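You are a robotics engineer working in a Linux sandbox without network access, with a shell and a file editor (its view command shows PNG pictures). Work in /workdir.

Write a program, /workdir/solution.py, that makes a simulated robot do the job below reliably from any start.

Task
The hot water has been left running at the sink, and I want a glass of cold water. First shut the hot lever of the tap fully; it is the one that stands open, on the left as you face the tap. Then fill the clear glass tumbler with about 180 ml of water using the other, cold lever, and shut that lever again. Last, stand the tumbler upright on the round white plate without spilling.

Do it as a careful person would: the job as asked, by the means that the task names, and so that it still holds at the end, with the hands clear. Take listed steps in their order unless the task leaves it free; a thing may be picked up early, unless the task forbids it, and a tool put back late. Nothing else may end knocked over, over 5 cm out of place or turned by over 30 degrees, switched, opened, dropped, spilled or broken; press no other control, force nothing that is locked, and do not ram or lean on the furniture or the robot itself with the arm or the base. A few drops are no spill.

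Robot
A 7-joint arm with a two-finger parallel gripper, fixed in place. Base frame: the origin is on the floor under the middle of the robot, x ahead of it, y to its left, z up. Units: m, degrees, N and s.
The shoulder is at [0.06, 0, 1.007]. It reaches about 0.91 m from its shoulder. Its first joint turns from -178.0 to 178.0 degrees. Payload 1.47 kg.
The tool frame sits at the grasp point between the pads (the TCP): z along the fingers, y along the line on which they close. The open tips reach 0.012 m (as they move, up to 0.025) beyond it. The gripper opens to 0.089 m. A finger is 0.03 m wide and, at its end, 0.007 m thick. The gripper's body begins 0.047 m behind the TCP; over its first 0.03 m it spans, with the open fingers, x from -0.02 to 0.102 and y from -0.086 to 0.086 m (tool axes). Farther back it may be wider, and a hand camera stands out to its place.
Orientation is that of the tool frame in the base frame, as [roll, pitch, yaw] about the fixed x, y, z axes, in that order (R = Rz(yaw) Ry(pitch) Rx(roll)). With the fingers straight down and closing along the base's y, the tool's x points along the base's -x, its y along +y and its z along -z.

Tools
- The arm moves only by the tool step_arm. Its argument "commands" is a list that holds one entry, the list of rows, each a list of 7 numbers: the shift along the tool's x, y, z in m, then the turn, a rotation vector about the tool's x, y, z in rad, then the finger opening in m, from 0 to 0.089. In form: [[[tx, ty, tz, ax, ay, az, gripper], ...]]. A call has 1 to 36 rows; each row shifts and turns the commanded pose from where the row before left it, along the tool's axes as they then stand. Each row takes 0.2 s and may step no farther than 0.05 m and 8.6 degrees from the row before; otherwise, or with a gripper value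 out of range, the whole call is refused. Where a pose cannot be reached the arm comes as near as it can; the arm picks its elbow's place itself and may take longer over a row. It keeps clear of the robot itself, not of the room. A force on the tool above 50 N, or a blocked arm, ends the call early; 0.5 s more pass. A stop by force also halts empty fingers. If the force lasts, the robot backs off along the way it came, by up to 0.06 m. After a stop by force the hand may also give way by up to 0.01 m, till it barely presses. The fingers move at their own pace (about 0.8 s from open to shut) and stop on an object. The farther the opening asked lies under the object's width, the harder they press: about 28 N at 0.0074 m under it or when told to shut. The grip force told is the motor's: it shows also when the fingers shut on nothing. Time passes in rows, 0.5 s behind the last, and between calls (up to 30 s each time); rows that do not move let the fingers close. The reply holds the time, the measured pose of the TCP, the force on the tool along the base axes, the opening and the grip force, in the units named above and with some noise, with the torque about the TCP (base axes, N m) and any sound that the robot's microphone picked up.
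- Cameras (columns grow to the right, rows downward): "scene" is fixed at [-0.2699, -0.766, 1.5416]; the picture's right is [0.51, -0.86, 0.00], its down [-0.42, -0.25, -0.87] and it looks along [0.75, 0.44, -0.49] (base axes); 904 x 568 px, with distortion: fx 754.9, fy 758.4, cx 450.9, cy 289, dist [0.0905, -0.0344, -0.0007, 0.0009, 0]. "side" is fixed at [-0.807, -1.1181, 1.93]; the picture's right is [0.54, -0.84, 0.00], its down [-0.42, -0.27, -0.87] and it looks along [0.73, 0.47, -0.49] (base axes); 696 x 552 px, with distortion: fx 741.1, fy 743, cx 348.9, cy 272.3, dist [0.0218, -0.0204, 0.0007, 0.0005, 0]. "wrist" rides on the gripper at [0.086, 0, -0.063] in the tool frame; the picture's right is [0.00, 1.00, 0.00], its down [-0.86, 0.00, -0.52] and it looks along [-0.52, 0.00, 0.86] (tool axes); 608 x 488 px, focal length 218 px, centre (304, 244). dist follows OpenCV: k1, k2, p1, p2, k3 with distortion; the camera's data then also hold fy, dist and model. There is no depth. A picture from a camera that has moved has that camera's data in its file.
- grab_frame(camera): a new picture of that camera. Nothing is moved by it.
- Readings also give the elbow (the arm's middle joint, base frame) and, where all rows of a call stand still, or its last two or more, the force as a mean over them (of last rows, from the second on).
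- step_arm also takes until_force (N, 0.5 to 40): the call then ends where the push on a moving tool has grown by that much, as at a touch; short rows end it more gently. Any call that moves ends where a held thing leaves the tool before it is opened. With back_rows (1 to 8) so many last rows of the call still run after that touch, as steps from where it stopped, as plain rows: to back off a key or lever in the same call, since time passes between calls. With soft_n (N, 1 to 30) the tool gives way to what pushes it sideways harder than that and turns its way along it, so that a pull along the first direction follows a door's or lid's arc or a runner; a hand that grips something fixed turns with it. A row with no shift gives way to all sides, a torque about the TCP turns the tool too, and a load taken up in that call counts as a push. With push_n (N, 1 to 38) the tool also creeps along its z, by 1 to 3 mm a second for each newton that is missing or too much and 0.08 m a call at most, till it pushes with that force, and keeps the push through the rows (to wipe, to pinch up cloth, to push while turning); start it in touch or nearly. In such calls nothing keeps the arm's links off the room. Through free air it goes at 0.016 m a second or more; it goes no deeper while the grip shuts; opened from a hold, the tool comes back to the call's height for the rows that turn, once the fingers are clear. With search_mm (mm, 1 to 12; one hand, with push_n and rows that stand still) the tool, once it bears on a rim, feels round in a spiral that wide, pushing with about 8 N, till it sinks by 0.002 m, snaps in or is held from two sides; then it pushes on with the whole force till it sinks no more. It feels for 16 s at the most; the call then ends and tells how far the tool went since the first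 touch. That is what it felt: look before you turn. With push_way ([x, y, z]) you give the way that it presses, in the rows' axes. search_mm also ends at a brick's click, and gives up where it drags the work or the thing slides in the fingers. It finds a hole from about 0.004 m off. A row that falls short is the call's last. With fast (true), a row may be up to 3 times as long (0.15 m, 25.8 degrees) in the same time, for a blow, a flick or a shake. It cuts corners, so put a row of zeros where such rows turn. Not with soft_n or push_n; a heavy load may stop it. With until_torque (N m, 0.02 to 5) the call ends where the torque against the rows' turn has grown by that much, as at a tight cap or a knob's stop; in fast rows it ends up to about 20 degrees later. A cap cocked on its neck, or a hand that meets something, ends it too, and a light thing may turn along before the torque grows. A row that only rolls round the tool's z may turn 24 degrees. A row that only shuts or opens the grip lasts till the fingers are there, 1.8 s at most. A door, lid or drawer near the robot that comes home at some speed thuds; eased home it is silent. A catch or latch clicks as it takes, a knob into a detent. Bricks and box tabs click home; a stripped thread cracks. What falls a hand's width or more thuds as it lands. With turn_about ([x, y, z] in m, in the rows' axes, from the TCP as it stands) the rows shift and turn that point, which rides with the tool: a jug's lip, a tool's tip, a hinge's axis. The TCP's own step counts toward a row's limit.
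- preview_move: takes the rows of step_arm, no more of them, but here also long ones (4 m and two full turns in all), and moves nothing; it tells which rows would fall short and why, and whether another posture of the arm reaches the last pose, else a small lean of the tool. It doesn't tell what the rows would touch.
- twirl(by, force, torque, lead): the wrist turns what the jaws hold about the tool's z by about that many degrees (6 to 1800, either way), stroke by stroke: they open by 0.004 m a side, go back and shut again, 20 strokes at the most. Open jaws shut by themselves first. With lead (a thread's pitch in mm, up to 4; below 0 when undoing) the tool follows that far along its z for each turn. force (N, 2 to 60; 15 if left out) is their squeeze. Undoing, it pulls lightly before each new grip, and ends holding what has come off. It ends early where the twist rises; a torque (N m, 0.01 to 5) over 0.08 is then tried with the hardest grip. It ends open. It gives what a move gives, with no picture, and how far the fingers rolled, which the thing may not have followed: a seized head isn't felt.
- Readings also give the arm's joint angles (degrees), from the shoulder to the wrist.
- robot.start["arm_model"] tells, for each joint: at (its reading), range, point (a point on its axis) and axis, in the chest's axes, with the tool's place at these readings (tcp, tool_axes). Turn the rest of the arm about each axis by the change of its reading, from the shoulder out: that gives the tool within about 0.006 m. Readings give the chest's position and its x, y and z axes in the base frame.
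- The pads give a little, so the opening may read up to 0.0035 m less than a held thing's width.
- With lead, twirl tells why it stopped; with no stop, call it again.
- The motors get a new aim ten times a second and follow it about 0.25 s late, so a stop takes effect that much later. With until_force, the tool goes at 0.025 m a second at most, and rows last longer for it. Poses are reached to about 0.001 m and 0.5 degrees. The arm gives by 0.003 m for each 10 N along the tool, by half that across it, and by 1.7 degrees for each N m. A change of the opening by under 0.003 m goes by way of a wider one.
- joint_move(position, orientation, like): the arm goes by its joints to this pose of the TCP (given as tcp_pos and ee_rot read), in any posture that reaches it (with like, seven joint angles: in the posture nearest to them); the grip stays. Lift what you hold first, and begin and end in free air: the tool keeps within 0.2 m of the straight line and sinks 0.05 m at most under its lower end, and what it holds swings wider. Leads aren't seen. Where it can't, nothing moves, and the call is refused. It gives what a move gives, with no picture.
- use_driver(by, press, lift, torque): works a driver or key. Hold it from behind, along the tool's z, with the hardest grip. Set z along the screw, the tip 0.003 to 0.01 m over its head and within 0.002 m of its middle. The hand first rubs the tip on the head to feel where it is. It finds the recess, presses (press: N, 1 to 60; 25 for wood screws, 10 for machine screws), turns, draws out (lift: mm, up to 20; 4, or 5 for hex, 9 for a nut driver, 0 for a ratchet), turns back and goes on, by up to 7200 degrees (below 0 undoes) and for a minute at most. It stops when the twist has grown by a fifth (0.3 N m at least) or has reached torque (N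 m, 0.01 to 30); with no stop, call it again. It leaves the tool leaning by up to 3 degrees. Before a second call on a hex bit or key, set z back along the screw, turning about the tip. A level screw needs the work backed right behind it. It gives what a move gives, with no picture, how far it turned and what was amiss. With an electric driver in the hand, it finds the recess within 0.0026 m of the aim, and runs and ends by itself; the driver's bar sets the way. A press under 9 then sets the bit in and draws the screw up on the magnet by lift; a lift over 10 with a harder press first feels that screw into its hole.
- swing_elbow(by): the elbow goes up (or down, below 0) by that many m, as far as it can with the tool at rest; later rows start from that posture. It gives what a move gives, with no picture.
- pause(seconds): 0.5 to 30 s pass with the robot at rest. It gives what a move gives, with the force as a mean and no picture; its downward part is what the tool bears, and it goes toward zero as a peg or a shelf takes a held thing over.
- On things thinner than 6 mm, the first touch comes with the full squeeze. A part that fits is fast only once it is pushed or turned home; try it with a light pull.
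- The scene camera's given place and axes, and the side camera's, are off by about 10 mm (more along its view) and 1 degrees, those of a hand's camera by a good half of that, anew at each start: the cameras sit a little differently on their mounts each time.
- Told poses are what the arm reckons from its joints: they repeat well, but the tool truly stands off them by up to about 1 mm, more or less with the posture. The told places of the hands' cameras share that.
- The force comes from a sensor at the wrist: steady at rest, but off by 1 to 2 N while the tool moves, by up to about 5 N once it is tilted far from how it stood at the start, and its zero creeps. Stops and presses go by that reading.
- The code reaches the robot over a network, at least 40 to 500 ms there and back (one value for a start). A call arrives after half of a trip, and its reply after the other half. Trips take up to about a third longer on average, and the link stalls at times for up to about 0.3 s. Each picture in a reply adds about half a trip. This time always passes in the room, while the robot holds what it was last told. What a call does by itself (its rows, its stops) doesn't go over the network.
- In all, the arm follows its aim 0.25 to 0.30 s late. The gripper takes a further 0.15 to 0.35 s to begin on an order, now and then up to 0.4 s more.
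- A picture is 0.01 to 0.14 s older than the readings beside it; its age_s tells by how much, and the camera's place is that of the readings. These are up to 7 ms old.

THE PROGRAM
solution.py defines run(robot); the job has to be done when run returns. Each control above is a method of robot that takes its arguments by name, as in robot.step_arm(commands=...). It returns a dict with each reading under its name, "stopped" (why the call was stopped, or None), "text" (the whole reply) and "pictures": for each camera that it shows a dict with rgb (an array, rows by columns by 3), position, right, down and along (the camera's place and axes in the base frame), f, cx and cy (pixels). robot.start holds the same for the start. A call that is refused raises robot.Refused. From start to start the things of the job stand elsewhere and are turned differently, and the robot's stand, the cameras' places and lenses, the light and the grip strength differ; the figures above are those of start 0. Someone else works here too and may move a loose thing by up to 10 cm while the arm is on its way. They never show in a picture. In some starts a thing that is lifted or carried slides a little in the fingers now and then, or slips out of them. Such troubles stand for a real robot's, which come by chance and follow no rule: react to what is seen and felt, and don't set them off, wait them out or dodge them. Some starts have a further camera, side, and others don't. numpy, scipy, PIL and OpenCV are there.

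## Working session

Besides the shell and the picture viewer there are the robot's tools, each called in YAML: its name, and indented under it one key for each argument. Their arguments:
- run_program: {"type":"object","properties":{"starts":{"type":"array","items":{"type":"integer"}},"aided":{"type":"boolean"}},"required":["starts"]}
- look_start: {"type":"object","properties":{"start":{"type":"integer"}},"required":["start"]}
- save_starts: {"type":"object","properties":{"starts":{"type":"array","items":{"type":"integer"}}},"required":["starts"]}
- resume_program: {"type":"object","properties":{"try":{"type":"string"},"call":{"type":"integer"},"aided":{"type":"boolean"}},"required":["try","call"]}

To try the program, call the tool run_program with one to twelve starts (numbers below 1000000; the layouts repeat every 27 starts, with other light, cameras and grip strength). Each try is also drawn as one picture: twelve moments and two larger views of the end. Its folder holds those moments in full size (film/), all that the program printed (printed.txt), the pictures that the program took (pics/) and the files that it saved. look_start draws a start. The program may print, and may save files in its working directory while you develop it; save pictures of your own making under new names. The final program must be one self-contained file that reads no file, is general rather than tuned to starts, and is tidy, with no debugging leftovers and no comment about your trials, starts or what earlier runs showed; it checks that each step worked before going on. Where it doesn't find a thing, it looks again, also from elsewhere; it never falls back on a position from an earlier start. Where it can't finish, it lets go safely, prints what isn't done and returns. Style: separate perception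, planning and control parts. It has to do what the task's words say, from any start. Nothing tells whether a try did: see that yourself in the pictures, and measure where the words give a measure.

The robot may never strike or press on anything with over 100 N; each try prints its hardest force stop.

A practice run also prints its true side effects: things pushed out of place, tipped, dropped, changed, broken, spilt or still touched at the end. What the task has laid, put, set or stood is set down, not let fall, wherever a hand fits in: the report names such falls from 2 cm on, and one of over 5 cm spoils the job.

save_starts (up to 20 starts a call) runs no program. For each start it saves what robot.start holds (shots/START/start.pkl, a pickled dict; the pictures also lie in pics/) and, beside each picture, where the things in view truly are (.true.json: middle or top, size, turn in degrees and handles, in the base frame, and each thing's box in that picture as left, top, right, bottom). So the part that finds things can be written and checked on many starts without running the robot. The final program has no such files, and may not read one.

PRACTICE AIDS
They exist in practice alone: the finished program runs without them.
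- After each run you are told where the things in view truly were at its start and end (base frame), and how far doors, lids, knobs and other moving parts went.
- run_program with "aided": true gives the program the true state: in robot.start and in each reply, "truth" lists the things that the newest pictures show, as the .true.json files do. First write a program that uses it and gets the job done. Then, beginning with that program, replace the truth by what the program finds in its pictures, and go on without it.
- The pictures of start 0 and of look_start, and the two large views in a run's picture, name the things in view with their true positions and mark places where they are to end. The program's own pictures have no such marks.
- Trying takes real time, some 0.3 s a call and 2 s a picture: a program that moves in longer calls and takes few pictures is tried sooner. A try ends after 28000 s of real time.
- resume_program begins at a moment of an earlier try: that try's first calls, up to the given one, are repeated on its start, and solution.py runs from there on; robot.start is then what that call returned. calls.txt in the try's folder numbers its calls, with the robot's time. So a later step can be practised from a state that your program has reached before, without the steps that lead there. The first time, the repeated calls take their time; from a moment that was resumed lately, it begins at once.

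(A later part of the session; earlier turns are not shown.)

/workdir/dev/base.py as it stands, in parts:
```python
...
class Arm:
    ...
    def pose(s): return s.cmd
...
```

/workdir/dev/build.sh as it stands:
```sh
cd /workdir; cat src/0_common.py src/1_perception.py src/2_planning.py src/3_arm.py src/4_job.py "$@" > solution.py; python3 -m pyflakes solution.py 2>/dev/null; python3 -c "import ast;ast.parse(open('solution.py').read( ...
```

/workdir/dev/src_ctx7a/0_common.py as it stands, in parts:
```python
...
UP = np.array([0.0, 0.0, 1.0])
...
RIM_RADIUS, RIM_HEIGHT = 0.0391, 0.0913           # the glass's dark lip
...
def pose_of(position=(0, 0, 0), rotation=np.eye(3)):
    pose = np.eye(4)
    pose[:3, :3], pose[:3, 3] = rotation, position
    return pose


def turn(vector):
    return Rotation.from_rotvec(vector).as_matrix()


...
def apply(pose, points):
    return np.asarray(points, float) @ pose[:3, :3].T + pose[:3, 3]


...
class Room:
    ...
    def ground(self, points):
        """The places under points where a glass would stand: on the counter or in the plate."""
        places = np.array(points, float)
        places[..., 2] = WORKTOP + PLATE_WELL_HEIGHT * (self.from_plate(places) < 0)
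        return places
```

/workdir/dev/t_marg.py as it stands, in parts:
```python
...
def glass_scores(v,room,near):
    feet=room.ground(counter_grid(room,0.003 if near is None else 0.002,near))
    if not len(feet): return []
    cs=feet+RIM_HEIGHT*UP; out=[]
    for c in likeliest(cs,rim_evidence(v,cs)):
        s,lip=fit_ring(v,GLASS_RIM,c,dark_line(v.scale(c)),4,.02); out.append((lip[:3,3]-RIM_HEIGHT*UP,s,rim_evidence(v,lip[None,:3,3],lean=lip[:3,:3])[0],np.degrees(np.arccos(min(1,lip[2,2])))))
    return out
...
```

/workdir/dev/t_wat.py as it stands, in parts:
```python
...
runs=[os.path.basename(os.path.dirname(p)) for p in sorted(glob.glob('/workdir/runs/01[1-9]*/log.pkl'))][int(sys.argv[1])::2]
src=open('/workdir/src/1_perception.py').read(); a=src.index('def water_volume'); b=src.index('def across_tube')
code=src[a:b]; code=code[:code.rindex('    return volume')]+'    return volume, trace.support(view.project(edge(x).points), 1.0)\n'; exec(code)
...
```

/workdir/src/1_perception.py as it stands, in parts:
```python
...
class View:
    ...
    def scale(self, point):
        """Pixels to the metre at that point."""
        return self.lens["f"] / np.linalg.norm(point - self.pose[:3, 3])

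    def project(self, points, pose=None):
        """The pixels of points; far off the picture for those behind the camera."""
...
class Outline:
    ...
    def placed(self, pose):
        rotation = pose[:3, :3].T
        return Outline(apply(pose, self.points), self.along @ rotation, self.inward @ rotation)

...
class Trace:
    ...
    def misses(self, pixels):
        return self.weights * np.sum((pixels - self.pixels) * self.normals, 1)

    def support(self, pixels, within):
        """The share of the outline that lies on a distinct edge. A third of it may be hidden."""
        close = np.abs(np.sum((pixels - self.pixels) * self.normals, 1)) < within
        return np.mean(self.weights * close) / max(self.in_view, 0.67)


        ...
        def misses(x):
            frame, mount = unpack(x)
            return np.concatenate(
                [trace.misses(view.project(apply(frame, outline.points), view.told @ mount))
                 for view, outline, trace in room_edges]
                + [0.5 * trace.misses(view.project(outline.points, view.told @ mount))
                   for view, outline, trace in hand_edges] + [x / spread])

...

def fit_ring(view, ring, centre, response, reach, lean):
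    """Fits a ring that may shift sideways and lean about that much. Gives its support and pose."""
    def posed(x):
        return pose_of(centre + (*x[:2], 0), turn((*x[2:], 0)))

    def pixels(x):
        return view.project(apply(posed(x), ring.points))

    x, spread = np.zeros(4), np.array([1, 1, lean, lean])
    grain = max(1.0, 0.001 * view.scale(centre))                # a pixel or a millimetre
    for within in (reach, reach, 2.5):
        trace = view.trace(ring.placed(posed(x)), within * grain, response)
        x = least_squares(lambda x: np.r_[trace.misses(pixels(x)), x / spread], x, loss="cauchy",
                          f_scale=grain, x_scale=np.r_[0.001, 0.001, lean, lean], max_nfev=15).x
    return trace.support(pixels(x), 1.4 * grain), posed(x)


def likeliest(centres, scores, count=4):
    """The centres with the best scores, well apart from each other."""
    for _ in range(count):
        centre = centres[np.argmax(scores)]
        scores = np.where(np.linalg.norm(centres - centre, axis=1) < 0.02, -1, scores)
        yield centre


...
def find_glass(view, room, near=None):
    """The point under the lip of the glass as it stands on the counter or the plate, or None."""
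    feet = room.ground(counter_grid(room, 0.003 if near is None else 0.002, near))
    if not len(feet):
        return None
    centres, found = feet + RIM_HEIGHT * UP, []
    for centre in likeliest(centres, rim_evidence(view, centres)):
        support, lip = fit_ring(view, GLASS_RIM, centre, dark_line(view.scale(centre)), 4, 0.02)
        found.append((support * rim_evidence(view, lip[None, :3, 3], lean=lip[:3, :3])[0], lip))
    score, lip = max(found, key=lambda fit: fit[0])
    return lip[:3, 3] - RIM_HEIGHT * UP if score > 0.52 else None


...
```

```bash
cd /workdir; python3 - <<'E'
def sub(f,a,b):
    s=open(f).read(); assert s.count(a)==1,(f,a,s.count(a)); open(f,'w').write(s.replace(a,b))
P='src/1_perception.py'
s=open(P).read(); a=s.index('def fit_ring'); b=s.index('def likeliest')
s=s[:a]+'''def fit_ring(view, ring, centre, response, reach, lean):
    """Fits a ring that may shift sideways, lean about that much, and rise as it does.

    Gives its support and its pose.
    """
    def posed(x):
        return pose_of(centre + x[:3], turn((*x[3:], 0)))

    def pixels(x):
        return view.project(apply(posed(x), ring.points))

    x, spread = np.zeros(5), np.array([0.02, 0.02, 0.05 * lean, lean, lean])
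    grain = max(1.0, 0.001 * view.scale(centre))                # a pixel or a millimetre
    for within in (reach, reach, 2.5):
        trace = view.trace(ring.placed(posed(x)), within * grain, response)
        x = least_squares(lambda x: np.r_[trace.misses(pixels(x)), x / spread], x, loss="cauchy",
                          f_scale=grain, x_scale=spread, max_nfev=15).x
    return trace.support(pixels(x), 1.4 * grain), posed(x)


'''+s[b:]
open(P,'w').write(s)
sub(P,'return lip[:3, 3] - RIM_HEIGHT * UP if score > 0.52 else None','return room.ground(lip[:3, 3]) if score > 0.55 else None')
s=open('dev/t_marg.py').read().replace("out.append((lip[:3,3]-RIM_HEIGHT*UP,","out.append((room.ground(lip[:3,3]),"); open('dev/t_marg.py','w').write(s)
E
cd dev; (timeout 570 python3 t_marg.py 0.003 > /tmp/m3.txt 2>&1 & timeout 570 python3 t_marg.py 0 > /tmp/m0.txt 2>&1; wait); cat /tmp/m0.txt; echo; cat /tmp/m3.txt; cat t_pl.py
```

```text
011_start43 true: sup [1. 1. 1.] prod [0.96 1.   1.  ] err 1.9 lean 2.7 | false: sup 0.89 ev 0.52 worst [0.71 0.52 1.62 0.37] | held []
011_start45 true: sup [0.99 0.99 1.  ] prod [0.92 0.97 1.  ] err 1.9 lean 3.2 | false: sup 0.94 ev 0.41 worst [0.86 0.41 2.25 0.35] | held []
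013_start107 true: sup [0.97 0.99 0.99] prod [0.89 0.93 0.94] err 1.7 lean 2.5 | false: sup 0.82 ev 0.34 worst [0.82 0.28 8.18 0.23] | held []
013_start2 true: sup [0.98 0.99 0.99] prod [0.96 0.96 0.98] err 2.4 lean 2.8 | false: sup 0.99 ev 0.57 worst [0.68 0.57 0.13 0.39] | held []
014_start108 true: sup [1. 1. 1.] prod [0.78 0.95 0.97] err 2.0 lean 2.7 | false: sup 0.91 ev 0.43 worst [0.69 0.43 1.83 0.3 ] | held []
014_start112 true: sup [0.94 0.97 0.97] prod [0.85 0.91 0.92] err 1.5 lean 3.5 | false: sup 0.94 ev 0.49 worst [0.7  0.48 4.38 0.34] | held []
014_start116 true: sup [1. 1. 1.] prod [1. 1. 1.] err 2.0 lean 2.5 | false: sup 0.83 ev 0.46 worst [0.83 0.45 0.07 0.37] | held []
014_start118 true: sup [0.98 0.99 1.  ] prod [0.63 0.93 0.96] err 2.6 lean 3.0 | false: sup 0.96 ev 0.55 worst [0.77 0.55 0.79 0.43] | held []
015_start217 true: sup [0.95 0.96 0.97] prod [0.77 0.8  0.9 ] err 2.3 lean 2.8 | false: sup 0.89 ev 0.43 worst [0.77 0.37 3.43 0.28] | held []
015_start219 true: sup [0.97 1.   1.  ] prod [0.84 0.96 0.97] err 1.4 lean 2.2 | false: sup 0.94 ev 0.49 worst [0.78 0.49 3.87 0.38] | held []
015_start221 true: sup [0.96 0.99 0.99] prod [0.78 0.97 0.97] err 2.1 lean 3.1 | false: sup 0.96 ev 0.49 worst [0.77 0.43 3.06 0.33] | held []
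015_start222 true: sup [1. 1. 1.] prod [0.97 0.97 0.97] err 4.7 lean 2.9 | false: sup 0.98 ev 0.41 worst [0.98 0.35 0.35 0.34] | held []
015_start223 true: sup [0.97 0.97 0.99] prod [0.83 0.83 0.86] err 5.4 lean 6.1 | false: sup 0.89 ev 0.53 worst [0.88 0.42 0.27 0.37] | held []
015_start225 true: sup [0.98 0.99 1.  ] prod [0.93 0.96 0.97] err 2.5 lean 3.2 | false: sup 0.78 ev 0.52 worst [0.71 0.52 2.05 0.37] | held []
015_start227 true: sup [1. 1. 1.] prod [0.97 0.97 1.  ] err 2.6 lean 2.8 | false: sup 0.84 ev 0.59 worst [0.84 0.47 4.48 0.4 ] | held []
015_start235 true: sup [0.93 0.98 0.99] prod [0.78 0.82 0.87] err 2.0 lean 3.4 | false: sup 0.8 ev 0.56 worst [ 0.71  0.56 11.9   0.4 ] | held []
016_start221 true: sup [0.97 0.99 1.  ] prod [0.94 0.95 0.96] err 5.1 lean 2.9 | false: sup 0.94 ev 0.49 worst [0.74 0.47 2.13 0.35] | held []
016_start223 true: sup [0.98 0.98 0.99] prod [0.9  0.97 0.98] err 1.5 lean 3.1 | false: sup 0.87 ev 0.5 worst [0.87 0.37 0.67 0.33] | held []

011_start43 true: sup [1. 1. 1.] prod [0.96 1.   1.  ] err 3.8 lean 3.2 | false: sup 0.9 ev 0.53 worst [0.71 0.52 1.62 0.37] | held []
011_start45 true: sup [0.99 0.99 1.  ] prod [0.92 0.97 1.  ] err 4.1 lean 3.2 | false: sup 0.96 ev 0.48 worst [0.95 0.48 1.98 0.46] | held []
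013_start107 true: sup [0.97 0.99 0.99] prod [0.89 0.93 0.94] err 3.5 lean 2.8 | false: sup 0.77 ev 0.33 worst [0.52 0.33 1.   0.17] | held []
013_start2 true: sup [0.97 0.99 0.99] prod [0.96 0.96 0.98] err 4.6 lean 2.8 | false: sup 0.81 ev 0.58 worst [0.67 0.58 0.13 0.39] | held []
014_start108 true: sup [1. 1. 1.] prod [0.86 0.95 0.97] err 3.8 lean 3.0 | false: sup 0.92 ev 0.47 worst [0.72 0.47 1.33 0.33] | held []
014_start112 true: sup [0.94 0.97 0.97] prod [0.85 0.91 0.92] err 3.8 lean 3.4 | false: sup 0.94 ev 0.52 worst [0.72 0.49 4.27 0.35] | held []
014_start116 true: sup [1. 1. 1.] prod [1. 1. 1.] err 4.0 lean 2.4 | false: sup 0.77 ev 0.45 worst [0.77 0.45 0.12 0.35] | held []
014_start118 true: sup [0.98 0.99 1.  ] prod [0.65 0.93 0.96] err 4.7 lean 3.4 | false: sup 0.96 ev 0.55 worst [0.77 0.55 0.79 0.43] | held []
015_start217 true: sup [0.95 0.96 0.97] prod [0.77 0.8  0.9 ] err 4.3 lean 2.7 | false: sup 0.86 ev 0.4 worst [0.85 0.35 1.63 0.3 ] | held []
015_start219 true: sup [0.97 1.   1.  ] prod [0.84 0.95 0.96] err 4.4 lean 2.2 | false: sup 0.81 ev 0.48 worst [0.78 0.48 3.36 0.37] | held []
015_start221 true: sup [0.96 0.99 0.99] prod [0.78 0.97 0.97] err 5.0 lean 3.2 | false: sup 0.96 ev 0.52 worst [0.78 0.46 3.22 0.36] | held []
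015_start222 true: sup [1. 1. 1.] prod [0.97 0.97 0.97] err 7.9 lean 2.9 | false: sup 0.96 ev 0.6 worst [ 0.65  0.6  26.66  0.39] | held []
015_start223 true: sup [0.97 0.97 0.99] prod [0.78 0.81 0.81] err 7.9 lean 6.1 | false: sup 0.97 ev 0.56 worst [0.97 0.38 0.22 0.37] | held []
015_start225 true: sup [0.99 0.99 1.  ] prod [0.94 0.96 0.97] err 4.9 lean 3.4 | false: sup 0.9 ev 0.52 worst [0.71 0.52 2.06 0.37] | held []
015_start227 true: sup [1. 1. 1.] prod [0.97 0.97 1.  ] err 4.5 lean 2.7 | false: sup 0.84 ev 0.56 worst [0.84 0.47 4.42 0.4 ] | held []
015_start235 true: sup [0.93 0.98 0.98] prod [0.75 0.82 0.87] err 4.6 lean 3.3 | false: sup 0.72 ev 0.57 worst [0.71 0.57 5.73 0.4 ] | held []
016_start221 true: sup [0.99 0.99 1.  ] prod [0.94 0.96 0.96] err 7.2 lean 3.1 | false: sup 1.0 ev 0.51 worst [0.74 0.45 2.21 0.34] | held []
016_start223 true: sup [0.96 0.98 0.99] prod [0.91 0.96 0.97] err 4.5 lean 3.2 | false: sup 0.96 ev 0.46 worst [0.91 0.46 2.37 0.42] | held []
from lib import *
import os,time
for d in sys.argv[1:] or [os.path.basename(os.path.dirname(p)) for p in sorted(glob.glob('/workdir/runs/01[1-9]*/log.pkl'))]:
    L=getlog(d); mount,rv=L[-1][4]; room=Room(**rv); T=[t for e in L for t in e[2] if t['name']=='plate'][0]['top']; o=[]; t0=time.time()
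    for e in L[5:]:
        f=find_plate(viewof(e,mount),room,room.plate); o.append('-' if f is None else '%.0f'%(1e3*np.linalg.norm((f-T)[:2])))
    print(d[4:],' '.join(o),'%.2f s each'%((time.time()-t0)/len(o)),flush=True)
```

```bash
cd /workdir/dev; timeout 500 python3 t_pl.py 015_start225 015_start222 016_start221 015_start217 014_start118; cd ..; sh dev/build.sh dev/wrap.py; rm -rf dev/src_ctx7b; cp -r src dev/src_ctx7b
```

```text
start225 - 0 9 9 7 7 7 8 6 6 - - - - - 6 8 8 8 8 8 7 6 6 6 - 6 6 5 4 2 2 - - 2 0.12 s each
start222 - - 8 7 7 7 7 6 6 6 - - - - - 6 6 7 7 7 8 3 8 7 6 6 6 6 6 5 6 4 - - - 3 0.10 s each
start221 - - 1 0 1 - - 2 1 1 1 2 2 3 2 2 2 1 1 1 1 1 1 1 1 1 1 - - 1 2 - - 0 0 - - 1 0.10 s each
start217 - 1 2 2 1 1 1 2 3 - - - - - - - 2 1 1 1 1 1 1 1 1 1 2 2 1 1 5 - - 0 0.11 s each
start118 - - 3 3 3 1 2 3 3 6 7 8 8 8 8 7 7 7 5 4 4 2 3 - 3 2 2 3 3 2 3 3 2 2 3 1 3 3 1 2 4 2 3 1 2 - 1 0.09 s each
```

run_program:
  starts: [228,229,230,231,233,236,237,238,239,240,241,250]
  aided: true

```text
start 228: the program ran to its end; ended at 344 s after 164 calls; force stops 0; side effects: none; picture: runs/018_start228/film.png
truly, at the start (base frame, m): hot tap middle [0.819, 0.023, 0.977], turned to 60.0 degrees (shut 0.0, open 85.0); tumbler middle [0.49, 0.39, 0.96], turned 0.0 degrees; plate top [0.712, 0.427, 0.92], turned 93.0 degrees; twin lever tap spout middle [0.752, -0.041, 1.141], turned to 0.0 degrees (shut 0.0, open 60.0)
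truly, at the end (base frame, m): hot tap middle [0.837, 0.023, 0.987], turned to 0.3 degrees (shut 0.0, open 85.0); tumbler middle [0.711, 0.426, 0.966], turned -22.0 degrees; plate top [0.712, 0.427, 0.92], turned 93.0 degrees; side plate middle [0.712, 0.427, 0.924], turned 93.0 degrees; left sink stopper middle [0.831, 0.237, 0.93], turned -90.0 degrees; twin lever tap spout middle [0.752, -0.041, 1.141], turned to 0.0 degrees (shut 0.0, open 60.0)
truly, parts that move: hot tap turns from 0 (shut) to 85 (open) degrees: 60 at the start, 0 to 60 on the way, 0.3 at the end; twin lever tap spout turns from 0 (shut) to 60 (open) degrees: 0 at the start, 0 to 0 on the way, 0 at the end; cold tap turns from 0 (shut) to 85 (open) degrees: 0 at the start, 0 to 22.9 on the way, -0 at the end; lamp switch slides from 0 (shut) to 3 (open) mm: -0 at the start, -0 to -0 on the way, -0 at the end
17: the force on the tool changed by as much as was asked; the commanded pose now lies on the row's line, as far along as the tool got [-2.3, -1.7, 0.4] [-16  39   5  71  56  35 -66]
    stopped 268.9 stopped in row 5: the force on the tool changed by as much as was asked; the commanded pose now lies on the row's line, as far along as the tool got [-1.7, -2.6, 0.5] [-17  39   5  71  57  35 -67]
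    press_home (array([ 0.0076, -0.0744,  1.0312]), 0.0136)
    jump (True, array([-25,  -7,  46,  95,   2,  75,  11]), array([-18,  -6,  40,  94,   0,  76,  12]))
    reach ((0.02, 8), 0.47, False)
28_read_lever 283.8 [-52 -33  70 123 -21  20  61] [('hot ', 0.3, None), ('tumb', [0.488, 0.391, 0.96], 0), ('cold', -0.0, None)]
    find_plate [0.7098 0.4268 0.914 ]
    find_lever 2.5
The glass holds about 181 ml.
    reach ((np.float64(102.24190449244153), 45), 0.73, False)
29_close_in 299.5 [  -4   11   16  110   70   79 -119] [('hot ', 0.3, None), ('tumb', [0.488, 0.391, 0.96], 0)]
    find_plate None
    find_glass [0.4876 0.3935 0.914 ]
30_close_in 302.5 [  -2   17   18  114   72   72 -127] [('hot ', 0.3, None), ('tumb', [0.488, 0.391, 0.96], 0)]
    find_plate None
    find_glass [0.488  0.3927 0.914 ]
31_close_in 307.4 [   3   18   21  113   76   65 -126] [('hot ', 0.3, None), ('tumb', [0.488, 0.391, 0.96], 0)]
    find_plate None
32_check_hold 312.8 [   3   17   21  113   75   66 -124] [('hot ', 0.3, None), ('tumb', [0.489, 0.392, 0.971], 0)]
    find_plate None
    check_hold (0.0028, 0.0776, 2.6)
33_check_hold 319.4 [   5   26   20   99   76   57 -116] [('hot ', 0.3, None), ('tumb', [0.585, 0.406, 0.992], 0)]
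    find_plate None
    check_hold (0.0025, 0.0776, 2.0)
34_check_hold 325.7 [  10   38   18   81   74   48 -108] [('hot ', 0.3, None), ('tumb', [0.68, 0.421, 0.992], 0)]
    find_plate None
    check_hold (0.0024, 0.0776, 2.7)
35_check_hold 329.6 [  12   42   17   74   73   45 -105] [('hot ', 0.3, None), ('tumb', [0.711, 0.426, 0.991], 0)]
    find_plate None
    check_hold (0.0028, 0.0776, 2.4)
    stopped 334.5 stopped in row 18: the force on the tool changed by as much as was asked; the commanded pose now lies on the row's line, as far along as the tool got [-0.8, -0.6, -1.4] [  11   44   18   75   74   44 -108]
    lower -0.0025
36_see_it_stand 342.0 [   2   30   17   84   73   53 -105] [('hot ', 0.3, None), ('tumb', [0.711, 0.426, 0.966], 0)]
    find_plate [0.7108 0.4285 0.914 ]
    find_glass [0.711 0.429 0.92 ]
Done.
cpu 34.470405097 time 344.0

start 229: the program ran to its end; ended at 339 s after 181 calls; force stops 0; side effects: none; picture: runs/018_start229/film.png
truly, at the start (base frame, m): hot tap middle [0.819, 0.023, 0.977], turned to 60.0 degrees (shut 0.0, open 85.0); tumbler middle [0.49, 0.39, 0.96], turned 0.0 degrees; plate top [0.781, 0.413, 0.92], turned -25.0 degrees
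truly, at the end (base frame, m): hot tap middle [0.837, 0.023, 0.987], turned to 0.0 degrees (shut 0.0, open 85.0); tumbler middle [0.784, 0.414, 0.966], turned -29.0 degrees; plate top [0.781, 0.413, 0.92], turned -25.0 degrees; side plate middle [0.781, 0.413, 0.924], turned -25.0 degrees; left sink stopper middle [0.831, 0.128, 0.93], turned -90.0 degrees; table lamp middle [0.545, 0.755, 1.049], turned 0.0 degrees; lamp switch middle [0.545, 0.722, 0.945], slid to -0.0 (shut 0.0, open 0.003)
truly, parts that move: hot tap turns from 0 (shut) to 85 (open) degrees: 60 at the start, -0 to 60 on the way, 0 at the end; twin lever tap spout turns from 0 (shut) to 60 (open) degrees: 0 at the start, 0 to 0 on the way, -0 at the end; cold tap turns from 0 (shut) to 85 (open) degrees: 0 at the start, 0 to 25.9 on the way, -0 at the end; lamp switch slides from 0 (shut) to 3 (open) mm: -0 at the start, -0 to -0 on the way, -0 at the end
on the row's line, as far along as the tool got [-2.5, -0.7, 0.8] [-52  58  64  75 -24  25 -25]
    press_home (array([ 0.0046, -0.0711,  1.0323]), 0.0125)
    jump (True, array([-108,    6,  136,   95,   -9,   76,   19]), array([-101,    7,  130,   95,  -11,   76,   20]))
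    reach ((0.02, 8), 0.47, False)
31_read_lever 280.6 [-110    8  145  117  -75   47   92] [('hot ', 0.0, None), ('tumb', [0.489, 0.391, 0.96], 0), ('cold', -0.0, None)]
    find_plate [0.7816 0.4145 0.914 ]
    find_lever 0.0
The glass holds about 179 ml.
    reach ((np.float64(27.275272736015125), -30), 1.56, False)
32_close_in 293.1 [ -99   26  150  145 -118   32  118] [('hot ', 0.0, None), ('tumb', [0.489, 0.391, 0.96], 0)]
    find_plate [0.7808 0.4142 0.914 ]
    find_glass [0.4888 0.3917 0.914 ]
33_close_in 295.7 [ -94   12  143  144 -135   34  140] [('hot ', 0.0, None), ('tumb', [0.489, 0.391, 0.96], 0)]
    find_plate [0.7811 0.4139 0.914 ]
    find_glass [0.4891 0.3916 0.914 ]
34_close_in 300.4 [ -92   -2  137  130 -141   26  151] [('hot ', 0.0, None), ('tumb', [0.489, 0.391, 0.96], 0)]
    find_plate [0.7812 0.4138 0.914 ]
35_check_hold 304.4 [ -92    0  137  130 -138   25  147] [('hot ', 0.0, None), ('tumb', [0.489, 0.392, 0.972], 0)]
    find_plate [0.7806 0.414  0.914 ]
    check_hold (0.0003, 0.0774, 0.2)
36_check_hold 310.3 [-100  -19  136  112 -130   17  150] [('hot ', 0.0, None), ('tumb', [0.583, 0.398, 0.972], 0)]
    find_plate [0.7811 0.4134 0.914 ]
    check_hold (0.0002, 0.0774, 0.2)
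37_check_hold 316.6 [-108  -35  133   92  -96    8  127] [('hot ', 0.0, None), ('tumb', [0.678, 0.406, 0.991], 0)]
    find_plate [0.7842 0.414  0.914 ]
    check_hold (0.0001, 0.0774, 0.2)
38_check_hold 322.3 [-126  -48  146   71  -65   18   98] [('hot ', 0.0, None), ('tumb', [0.769, 0.412, 0.991], 0)]
    find_plate None
    check_hold (0.0001, 0.0774, 0.3)
39_check_hold 325.2 [-128  -51  149   66  -61   20   94] [('hot ', 0.0, None), ('tumb', [0.784, 0.414, 0.991], 0)]
    find_plate None
    check_hold (0.0, 0.0774, 0.2)
    stopped 329.9 stopped in row 18: the force on the tool changed by as much as was asked; the commanded pose now lies on the row's line, as far along as the tool got [-1.9, -0.5, -1.4] [-128  -53  147   66  -63   19   98]
    lower 0.0004
40_see_it_stand 336.7 [-114  -35  142   85  -68   23  100] [('hot ', 0.0, None), ('tumb', [0.784, 0.414, 0.966], 0)]
    find_plate [0.7807 0.4136 0.914 ]
    find_glass [0.7846 0.4145 0.92  ]
Done.
cpu 34.438305875 time 338.6

start 230: the program ran to its end; ended at 420 s after 182 calls; force stops 0; side effects: none; picture: runs/018_start230/film.png
truly, at the start (base frame, m): hot tap middle [0.56, -0.598, 0.977], turned to 60.0 degrees (shut 0.0, open 85.0); tumbler middle [0.587, -0.106, 0.96], turned -45.0 degrees; plate top [0.738, -0.23, 0.92], turned 69.0 degrees
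truly, at the end (base frame, m): hot tap middle [0.573, -0.611, 0.987], turned to 0.1 degrees (shut 0.0, open 85.0); tumbler middle [0.738, -0.23, 0.966], turned -26.0 degrees; plate top [0.738, -0.23, 0.92], turned 69.0 degrees; side plate middle [0.738, -0.23, 0.924], turned 69.0 degrees; table lamp middle [0.884, 0.113, 1.049], turned -45.0 degrees; lamp switch middle [0.861, 0.09, 0.945], slid to -0.0 (shut 0.0, open 0.003)
truly, parts that move: hot tap turns from 0 (shut) to 85 (open) degrees: 60 at the start, 0 to 60 on the way, 0.1 at the end; twin lever tap spout turns from 0 (shut) to 60 (open) degrees: 0 at the start, 0 to 0 on the way, -0 at the end; cold tap turns from 0 (shut) to 85 (open) degrees: 0 at the start, 0 to 24.9 on the way, -0 at the end; lamp switch slides from 0 (shut) to 3 (open) mm: -0 at the start, -0 to -0 on the way, -0 at the end
    find_plate [ 0.7363 -0.231   0.914 ]
    check_hold (0.0024, 0.0788, 0.8)
    stopped 340.5 stopped in row 7: the force on the tool changed by as much as was asked; the commanded pose now lies on the row's line, as far along as the tool got [-0.7, -1.4, 0.4] [ 13   3 -11 128 -96  51 127]
31_check_hold 341.9 [ 13   3 -11 128 -96  51 127] [('hot ', 0.1, None), ('tumb', [0.617, -0.129, 0.96], 0)]
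    find_plate [ 0.7358 -0.2308  0.914 ]
    check_hold (0.0261, 0.0791, 1.2)
32_check_hold 348.3 [ 14  -1 -10 128 -92  53 122] [('hot ', 0.1, None), ('tumb', [0.609, -0.122, 0.99], 0)]
    find_plate [ 0.7359 -0.2311  0.914 ]
    check_hold (0.0261, 0.0791, 1.1)
    stopped 354.4 stopped in row 21: the force on the tool changed by as much as was asked; the commanded pose now lies on the row's line, as far along as the tool got [-0.7, -1.0, -2.4] [ 13   2 -10 129 -95  52 127]
    lower -0.0028
    reach ((np.float64(-12.524230468444344), -30), 0.39, False)
33_close_in 372.1 [ 18  -7  -1 131 -81  66 119] [('hot ', 0.1, None), ('tumb', [0.609, -0.122, 0.96], 0)]
    find_plate [ 0.7361 -0.231   0.914 ]
    find_glass [ 0.6092 -0.1237  0.914 ]
34_close_in 376.2 [ 16   2  -3 133 -88  62 130] [('hot ', 0.1, None), ('tumb', [0.609, -0.122, 0.96], 0)]
    find_plate [ 0.7363 -0.2313  0.914 ]
    find_glass [ 0.6087 -0.1233  0.914 ]
35_close_in 382.0 [ 11   6  -7 128 -94  56 130] [('hot ', 0.1, None), ('tumb', [0.609, -0.122, 0.96], 0)]
    find_plate [ 0.7358 -0.2311  0.914 ]
36_check_hold 387.9 [ 11   4  -7 128 -93  56 128] [('hot ', 0.1, None), ('tumb', [0.61, -0.122, 0.972], 0)]
    find_plate [ 0.736  -0.2308  0.914 ]
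    check_hold (0.0015, 0.0775, 0.7)
37_check_hold 396.4 [  4  14 -12 113 -98  41 123] [('hot ', 0.1, None), ('tumb', [0.682, -0.184, 0.992], 0)]
    find_plate [ 0.737  -0.2311  0.914 ]
    check_hold (0.0017, 0.0775, 0.7)
38_check_hold 402.7 [  -2   24  -14  100 -100   31  120] [('hot ', 0.1, None), ('tumb', [0.738, -0.23, 0.992], 0)]
    find_plate None
    check_hold (0.0014, 0.0775, 0.9)
    stopped 408.0 stopped in row 17: the force on the tool changed by as much as was asked; the commanded pose now lies on the row's line, as far along as the tool got [-1.1, -1.1, -2.5] [  -1   26  -14  100 -103   32  125]
    lower -0.0014
39_see_it_stand 416.8 [  4   8 -11 113 -95  38 115] [('hot ', 0.1, None), ('tumb', [0.738, -0.23, 0.966], 0)]
    find_plate [ 0.7358 -0.2306  0.914 ]
    find_glass [ 0.7379 -0.2318  0.92  ]
Done.
cpu 40.191862336 time 419.7

start 231: the program ran to its end; ended at 345 s after 153 calls; force stops 0; side effects: none; picture: runs/018_start231/film.png
truly, at the start (base frame, m): hot tap middle [0.819, 0.073, 0.977], turned to 60.0 degrees (shut 0.0, open 85.0); tumbler middle [0.49, 0.44, 0.96], turned 0.0 degrees; plate top [0.667, 0.443, 0.92], turned 11.0 degrees
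truly, at the end (base frame, m): hot tap middle [0.837, 0.073, 0.987], turned to -0.0 degrees (shut 0.0, open 85.0); tumbler middle [0.667, 0.442, 0.966], turned -25.0 degrees; plate top [0.667, 0.443, 0.92], turned 11.0 degrees; side plate middle [0.667, 0.443, 0.924], turned 11.0 degrees; left sink stopper middle [0.831, 0.18, 0.93], turned -90.0 degrees; twin lever tap spout middle [0.752, 0.009, 1.141], turned to 0.0 degrees (shut 0.0, open 60.0)
truly, parts that move: hot tap turns from 0 (shut) to 85 (open) degrees: 60 at the start, 0 to 60.1 on the way, -0 at the end; twin lever tap spout turns from 0 (shut) to 60 (open) degrees: 0 at the start, 0 to 0 on the way, 0 at the end; cold tap turns from 0 (shut) to 85 (open) degrees: 0 at the start, 0 to 23.2 on the way, -0 at the end; lamp switch slides from 0 (shut) to 3 (open) mm: -0 at the start, -0 to -0 on the way, -0 at the end
]), array([-30, -34,  -3, 119,  21,  62, -37]))
    reach ((20, 34, 0), 1.54, True)
    stopped 264.6 stopped in row 16: the force on the tool changed by as much as was asked; the commanded pose now lies on the row's line, as far along as the tool got [-2.1, 0.0, 0.7] [ -8  36   0  76  62  31 -69]
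    stopped 266.4 stopped in row 6: the force on the tool changed by as much as was asked; the commanded pose now lies on the row's line, as far along as the tool got [-1.8, 0.4, 0.4] [ -8  36  -1  76  62  31 -69]
    press_home (array([ 0.0049, -0.0711,  1.0323]), 0.0123)
    reach ((0.0, 0), 0.69, False)
26_read_lever 283.9 [-51 -19  83 111 -47  45  87] [('hot ', -0.0, None), ('tumb', [0.469, 0.439, 0.96], 0), ('cold', -0.0, None)]
    find_plate None
    find_lever 0.0
The glass holds about 181 ml.
    reach ((np.float64(107.10727016594737), 45), 0.7, False)
27_close_in 300.1 [  -7   15   27  107   67   76 -117] [('hot ', -0.0, None), ('tumb', [0.469, 0.439, 0.96], 0)]
    find_plate None
    find_glass [0.4682 0.4404 0.914 ]
28_close_in 303.4 [  -4   21   27  111   69   68 -125] [('hot ', -0.0, None), ('tumb', [0.469, 0.439, 0.96], 0)]
    find_plate None
    find_glass [0.4687 0.4403 0.914 ]
29_close_in 308.5 [   1   23   30  109   72   61 -123] [('hot ', -0.0, None), ('tumb', [0.469, 0.439, 0.96], 0)]
    find_plate None
30_check_hold 313.3 [   1   22   30  109   72   62 -122] [('hot ', -0.0, None), ('tumb', [0.469, 0.439, 0.972], 0)]
    find_plate None
    check_hold (0.0015, 0.0777, 1.3)
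31_check_hold 320.0 [   3   28   28   98   72   53 -115] [('hot ', -0.0, None), ('tumb', [0.564, 0.44, 0.991], 0)]
    find_plate None
    check_hold (0.0012, 0.0777, 1.0)
32_check_hold 326.5 [   7   37   26   84   73   42 -109] [('hot ', -0.0, None), ('tumb', [0.659, 0.442, 0.991], 0)]
    find_plate None
    check_hold (0.0014, 0.0777, 1.1)
33_check_hold 329.7 [   8   38   25   83   72   42 -108] [('hot ', -0.0, None), ('tumb', [0.667, 0.442, 0.991], 0)]
    find_plate None
    check_hold (0.0015, 0.0777, 1.0)
    stopped 334.7 stopped in row 18: the force on the tool changed by as much as was asked; the commanded pose now lies on the row's line, as far along as the tool got [0.0, -1.2, -3.2] [   7   40   26   83   74   41 -112]
    lower -0.0007
34_see_it_stand 342.3 [  -2   26   25   92   72   51 -107] [('hot ', -0.0, None), ('tumb', [0.667, 0.442, 0.966], 0)]
    find_plate [0.6667 0.4434 0.914 ]
    find_glass [0.6672 0.444  0.92  ]
Done.
cpu 31.6438243 time 345.4

start 233: the program ran to its end; ended at 315 s after 156 calls; force stops 0; side effects: none; picture: runs/018_start233/film.png
truly, at the start (base frame, m): hot tap middle [0.634, 0.525, 0.977], turned to 60.0 degrees (shut 0.0, open 85.0); tumbler middle [0.142, 0.552, 0.96], turned 45.0 degrees; plate top [0.318, 0.752, 0.92], turned -1.0 degrees
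truly, at the end (base frame, m): hot tap middle [0.647, 0.537, 0.987], turned to 0.0 degrees (shut 0.0, open 85.0); tumbler middle [0.317, 0.751, 0.966], turned 5.0 degrees; plate top [0.318, 0.752, 0.92], turned -1.0 degrees; side plate middle [0.318, 0.752, 0.924], turned -1.0 degrees; left sink stopper middle [0.551, 0.624, 0.93], turned -45.0 degrees; twin lever tap spout middle [0.632, 0.432, 1.141], turned to 0.0 degrees (shut 0.0, open 60.0)
truly, parts that move: hot tap turns from 0 (shut) to 85 (open) degrees: 60 at the start, 0 to 60 on the way, 0 at the end; twin lever tap spout turns from 0 (shut) to 60 (open) degrees: 0 at the start, 0 to 0 on the way, 0 at the end; cold tap turns from 0 (shut) to 85 (open) degrees: 0 at the start, 0 to 23.1 on the way, -0 at the end; lamp switch slides from 0 (shut) to 3 (open) mm: -0 at the start, -0 to -0 on the way, -0 at the end
the force on the tool changed by as much as was asked; the commanded pose now lies on the row's line, as far along as the tool got [-1.7, -0.2, 0.6] [ 12  50  28  60  30  35 -58]
    stopped 242.8 stopped in row 5: the force on the tool changed by as much as was asked; the commanded pose now lies on the row's line, as far along as the tool got [-1.7, -0.3, 0.9] [ 12  50  28  60  30  35 -57]
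    press_home (array([ 0.0043, -0.07  ,  1.0325]), 0.0127)
    jump (True, array([33, -6, 27, 96,  2, 75,  5]), array([32, -6, 28, 96,  2, 74,  4]))
    reach ((0.0, -8), 1.52, True)
26_read_lever 257.1 [  6 -17  63 117 -54  44  89] [('hot ', 0.0, None), ('tumb', [0.141, 0.551, 0.96], 0), ('cold', -0.0, None)]
    find_plate [0.3168 0.7509 0.914 ]
    find_lever -0.5
The glass holds about 180 ml.
    reach ((np.float64(96.60926622748696), 30), 0.74, False)
27_close_in 272.1 [  44    6    4  115   71   82 -121] [('hot ', 0.0, None), ('tumb', [0.141, 0.551, 0.96], 0)]
    find_plate None
    find_glass [0.139  0.5508 0.914 ]
28_close_in 274.9 [  46   12    7  119   74   76 -129] [('hot ', 0.0, None), ('tumb', [0.141, 0.551, 0.96], 0)]
    find_plate None
    find_glass [0.1389 0.5508 0.914 ]
29_close_in 279.6 [  50   13   11  118   78   69 -128] [('hot ', 0.0, None), ('tumb', [0.141, 0.551, 0.96], 0)]
    find_plate None
30_check_hold 283.8 [  50   12   11  118   78   69 -126] [('hot ', 0.0, None), ('tumb', [0.14, 0.551, 0.972], 0)]
    find_plate None
    check_hold (0.0013, 0.0785, 0.7)
31_check_hold 289.8 [  54   20    9  108   85   57 -122] [('hot ', 0.0, None), ('tumb', [0.202, 0.622, 0.971], 0)]
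    find_plate None
    check_hold (0.001, 0.0785, 0.7)
32_check_hold 296.0 [  56   28    9   94   89   43 -115] [('hot ', 0.0, None), ('tumb', [0.266, 0.692, 0.991], 0)]
    find_plate [0.316  0.7504 0.914 ]
    check_hold (0.0013, 0.0785, 0.9)
33_check_hold 301.4 [  61   38    8   78   90   30 -108] [('hot ', 0.0, None), ('tumb', [0.317, 0.751, 0.991], 0)]
    find_plate None
    check_hold (0.0012, 0.0785, 0.7)
    stopped 306.1 stopped in row 18: the force on the tool changed by as much as was asked; the commanded pose now lies on the row's line, as far along as the tool got [-0.2, 0.2, -2.5] [  60   40    9   79   93   29 -113]
    lower -0.0011
34_see_it_stand 313.2 [  53   22    9   95   89   35 -109] [('hot ', 0.0, None), ('tumb', [0.317, 0.751, 0.966], 0)]
    find_plate [0.3164 0.7503 0.914 ]
    find_glass [0.3158 0.7517 0.92  ]
Done.
cpu 31.551068453 time 315.1

start 236: the program ran to its end; ended at 372 s after 159 calls; force stops 0; side effects: none; picture: runs/018_start236/film.png
truly, at the start (base frame, m): hot tap middle [0.819, -0.077, 0.977], turned to 60.0 degrees (shut 0.0, open 85.0); tumbler middle [0.49, 0.29, 0.96], turned 0.0 degrees; plate top [0.832, 0.263, 0.92], turned 0.0 degrees
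truly, at the end (base frame, m): hot tap middle [0.837, -0.077, 0.987], turned to 0.0 degrees (shut 0.0, open 85.0); tumbler middle [0.832, 0.263, 0.966], turned -45.0 degrees; plate top [0.832, 0.263, 0.92], turned 0.0 degrees; side plate middle [0.832, 0.263, 0.924], turned 0.0 degrees; left sink stopper middle [0.831, 0.01, 0.93], turned -90.0 degrees; twin lever tap spout middle [0.752, -0.141, 1.141], turned to 0.0 degrees (shut 0.0, open 60.0); cold tap middle [0.837, -0.205, 0.987], turned to 0.0 degrees (shut 0.0, open 85.0)
truly, parts that move: hot tap turns from 0 (shut) to 85 (open) degrees: 60 at the start, 0 to 60 on the way, 0 at the end; twin lever tap spout turns from 0 (shut) to 60 (open) degrees: 0 at the start, 0 to 0 on the way, 0 at the end; cold tap turns from 0 (shut) to 85 (open) degrees: 0 at the start, 0 to 23.5 on the way, 0 at the end; lamp switch slides from 0 (shut) to 3 (open) mm: -0 at the start, -0 to -0 on the way, -0 at the end
now lies on the row's line, as far along as the tool got [-4.7, -0.2, 1.5] [-40  50  32  61  26  38 -58]
    press_home (array([-0.0004, -0.0739,  1.031 ]), 0.0129)
    jump (True, array([-36, -13,  12, 101,  21,  75, -30]), array([-35, -13,  11, 101,  20,  74, -30]))
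    jump (True, array([  9, -11,   3, 101,   0,  74,   2]), array([  9, -11,   3, 101,   0,  75,   2]))
    reach ((-0.02, 8), 1.57, True)
26_read_lever 295.9 [-22 -30  35 137 -43  16  67] [('hot ', 0.0, None), ('tumb', [0.487, 0.291, 0.96], 0)]
    find_plate [0.8316 0.2636 0.914 ]
    find_lever 1.0
The glass holds about 179 ml.
    reach ((np.float64(94.27513385140512), 30), 0.81, False)
27_close_in 312.8 [  29    1  -32  122   70   85 -123] [('hot ', 0.0, None), ('tumb', [0.487, 0.291, 0.96], 0)]
    find_plate None
    find_glass [0.4877 0.2931 0.914 ]
28_close_in 316.6 [  30    8  -29  126   76   82 -132] [('hot ', 0.0, None), ('tumb', [0.487, 0.291, 0.96], 0)]
    find_plate None
    find_glass [0.4878 0.2931 0.914 ]
29_close_in 322.4 [  34    8  -24  126   81   75 -131] [('hot ', 0.0, None), ('tumb', [0.487, 0.291, 0.96], 0)]
    find_plate None
30_check_hold 328.2 [  34    7  -24  125   80   75 -129] [('hot ', 0.0, None), ('tumb', [0.488, 0.292, 0.971], 0)]
    find_plate None
    check_hold (0.001, 0.0784, 0.5)
31_check_hold 335.3 [  35   16  -28  115   90   70 -125] [('hot ', 0.0, None), ('tumb', [0.584, 0.284, 0.971], 0)]
    find_plate None
    check_hold (0.0005, 0.0784, 0.4)
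32_check_hold 342.6 [  33   25  -27  102   97   62 -118] [('hot ', 0.0, None), ('tumb', [0.679, 0.276, 0.988], 0)]
    find_plate [0.8327 0.2634 0.914 ]
    check_hold (0.001, 0.0784, 0.6)
33_check_hold 349.6 [  33   36  -28   86  104   52 -110] [('hot ', 0.0, None), ('tumb', [0.771, 0.268, 0.991], 0)]
    find_plate None
    check_hold (0.0008, 0.0784, 0.7)
34_check_hold 355.5 [  30   46  -28   71  105   44 -102] [('hot ', 0.0, None), ('tumb', [0.832, 0.263, 0.992], 0)]
    find_plate None
    check_hold (0.0008, 0.0784, 0.4)
    stopped 361.1 stopped in row 18: the force on the tool changed by as much as was asked; the commanded pose now lies on the row's line, as far along as the tool got [-0.5, 0.3, -2.6] [  31   48  -29   72  109   45 -105]
    lower -0.0006
35_see_it_stand 369.6 [  32   30  -31   89  100   48 -105] [('hot ', 0.0, None), ('tumb', [0.832, 0.263, 0.966], 0), ('cold', 0.0, None)]
    find_plate [0.8325 0.2634 0.914 ]
    find_glass [0.8332 0.2648 0.92  ]
Done.
cpu 32.743993175 time 372.2

start 237: the program ran to its end; ended at 332 s after 159 calls; force stops 0; side effects: none; picture: runs/018_start237/film.png
truly, at the start (base frame, m): hot tap middle [0.528, 0.631, 0.977], turned to 60.0 degrees (shut 0.0, open 85.0); tumbler middle [0.035, 0.658, 0.96], turned 45.0 degrees; plate top [0.209, 0.82, 0.92], turned -116.0 degrees
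truly, at the end (base frame, m): hot tap middle [0.54, 0.643, 0.987], turned to 0.0 degrees (shut 0.0, open 85.0); tumbler middle [0.209, 0.82, 0.966], turned 17.0 degrees; plate top [0.209, 0.82, 0.92], turned -116.0 degrees; side plate middle [0.209, 0.82, 0.924], turned -116.0 degrees; lamp switch middle [-0.161, 0.931, 0.945], slid to -0.0 (shut 0.0, open 0.003); table lamp middle [-0.184, 0.955, 1.049], turned 45.0 degrees; twin lever tap spout middle [0.525, 0.538, 1.141], turned to -0.0 degrees (shut 0.0, open 60.0); left sink stopper middle [0.518, 0.657, 0.93], turned -45.0 degrees
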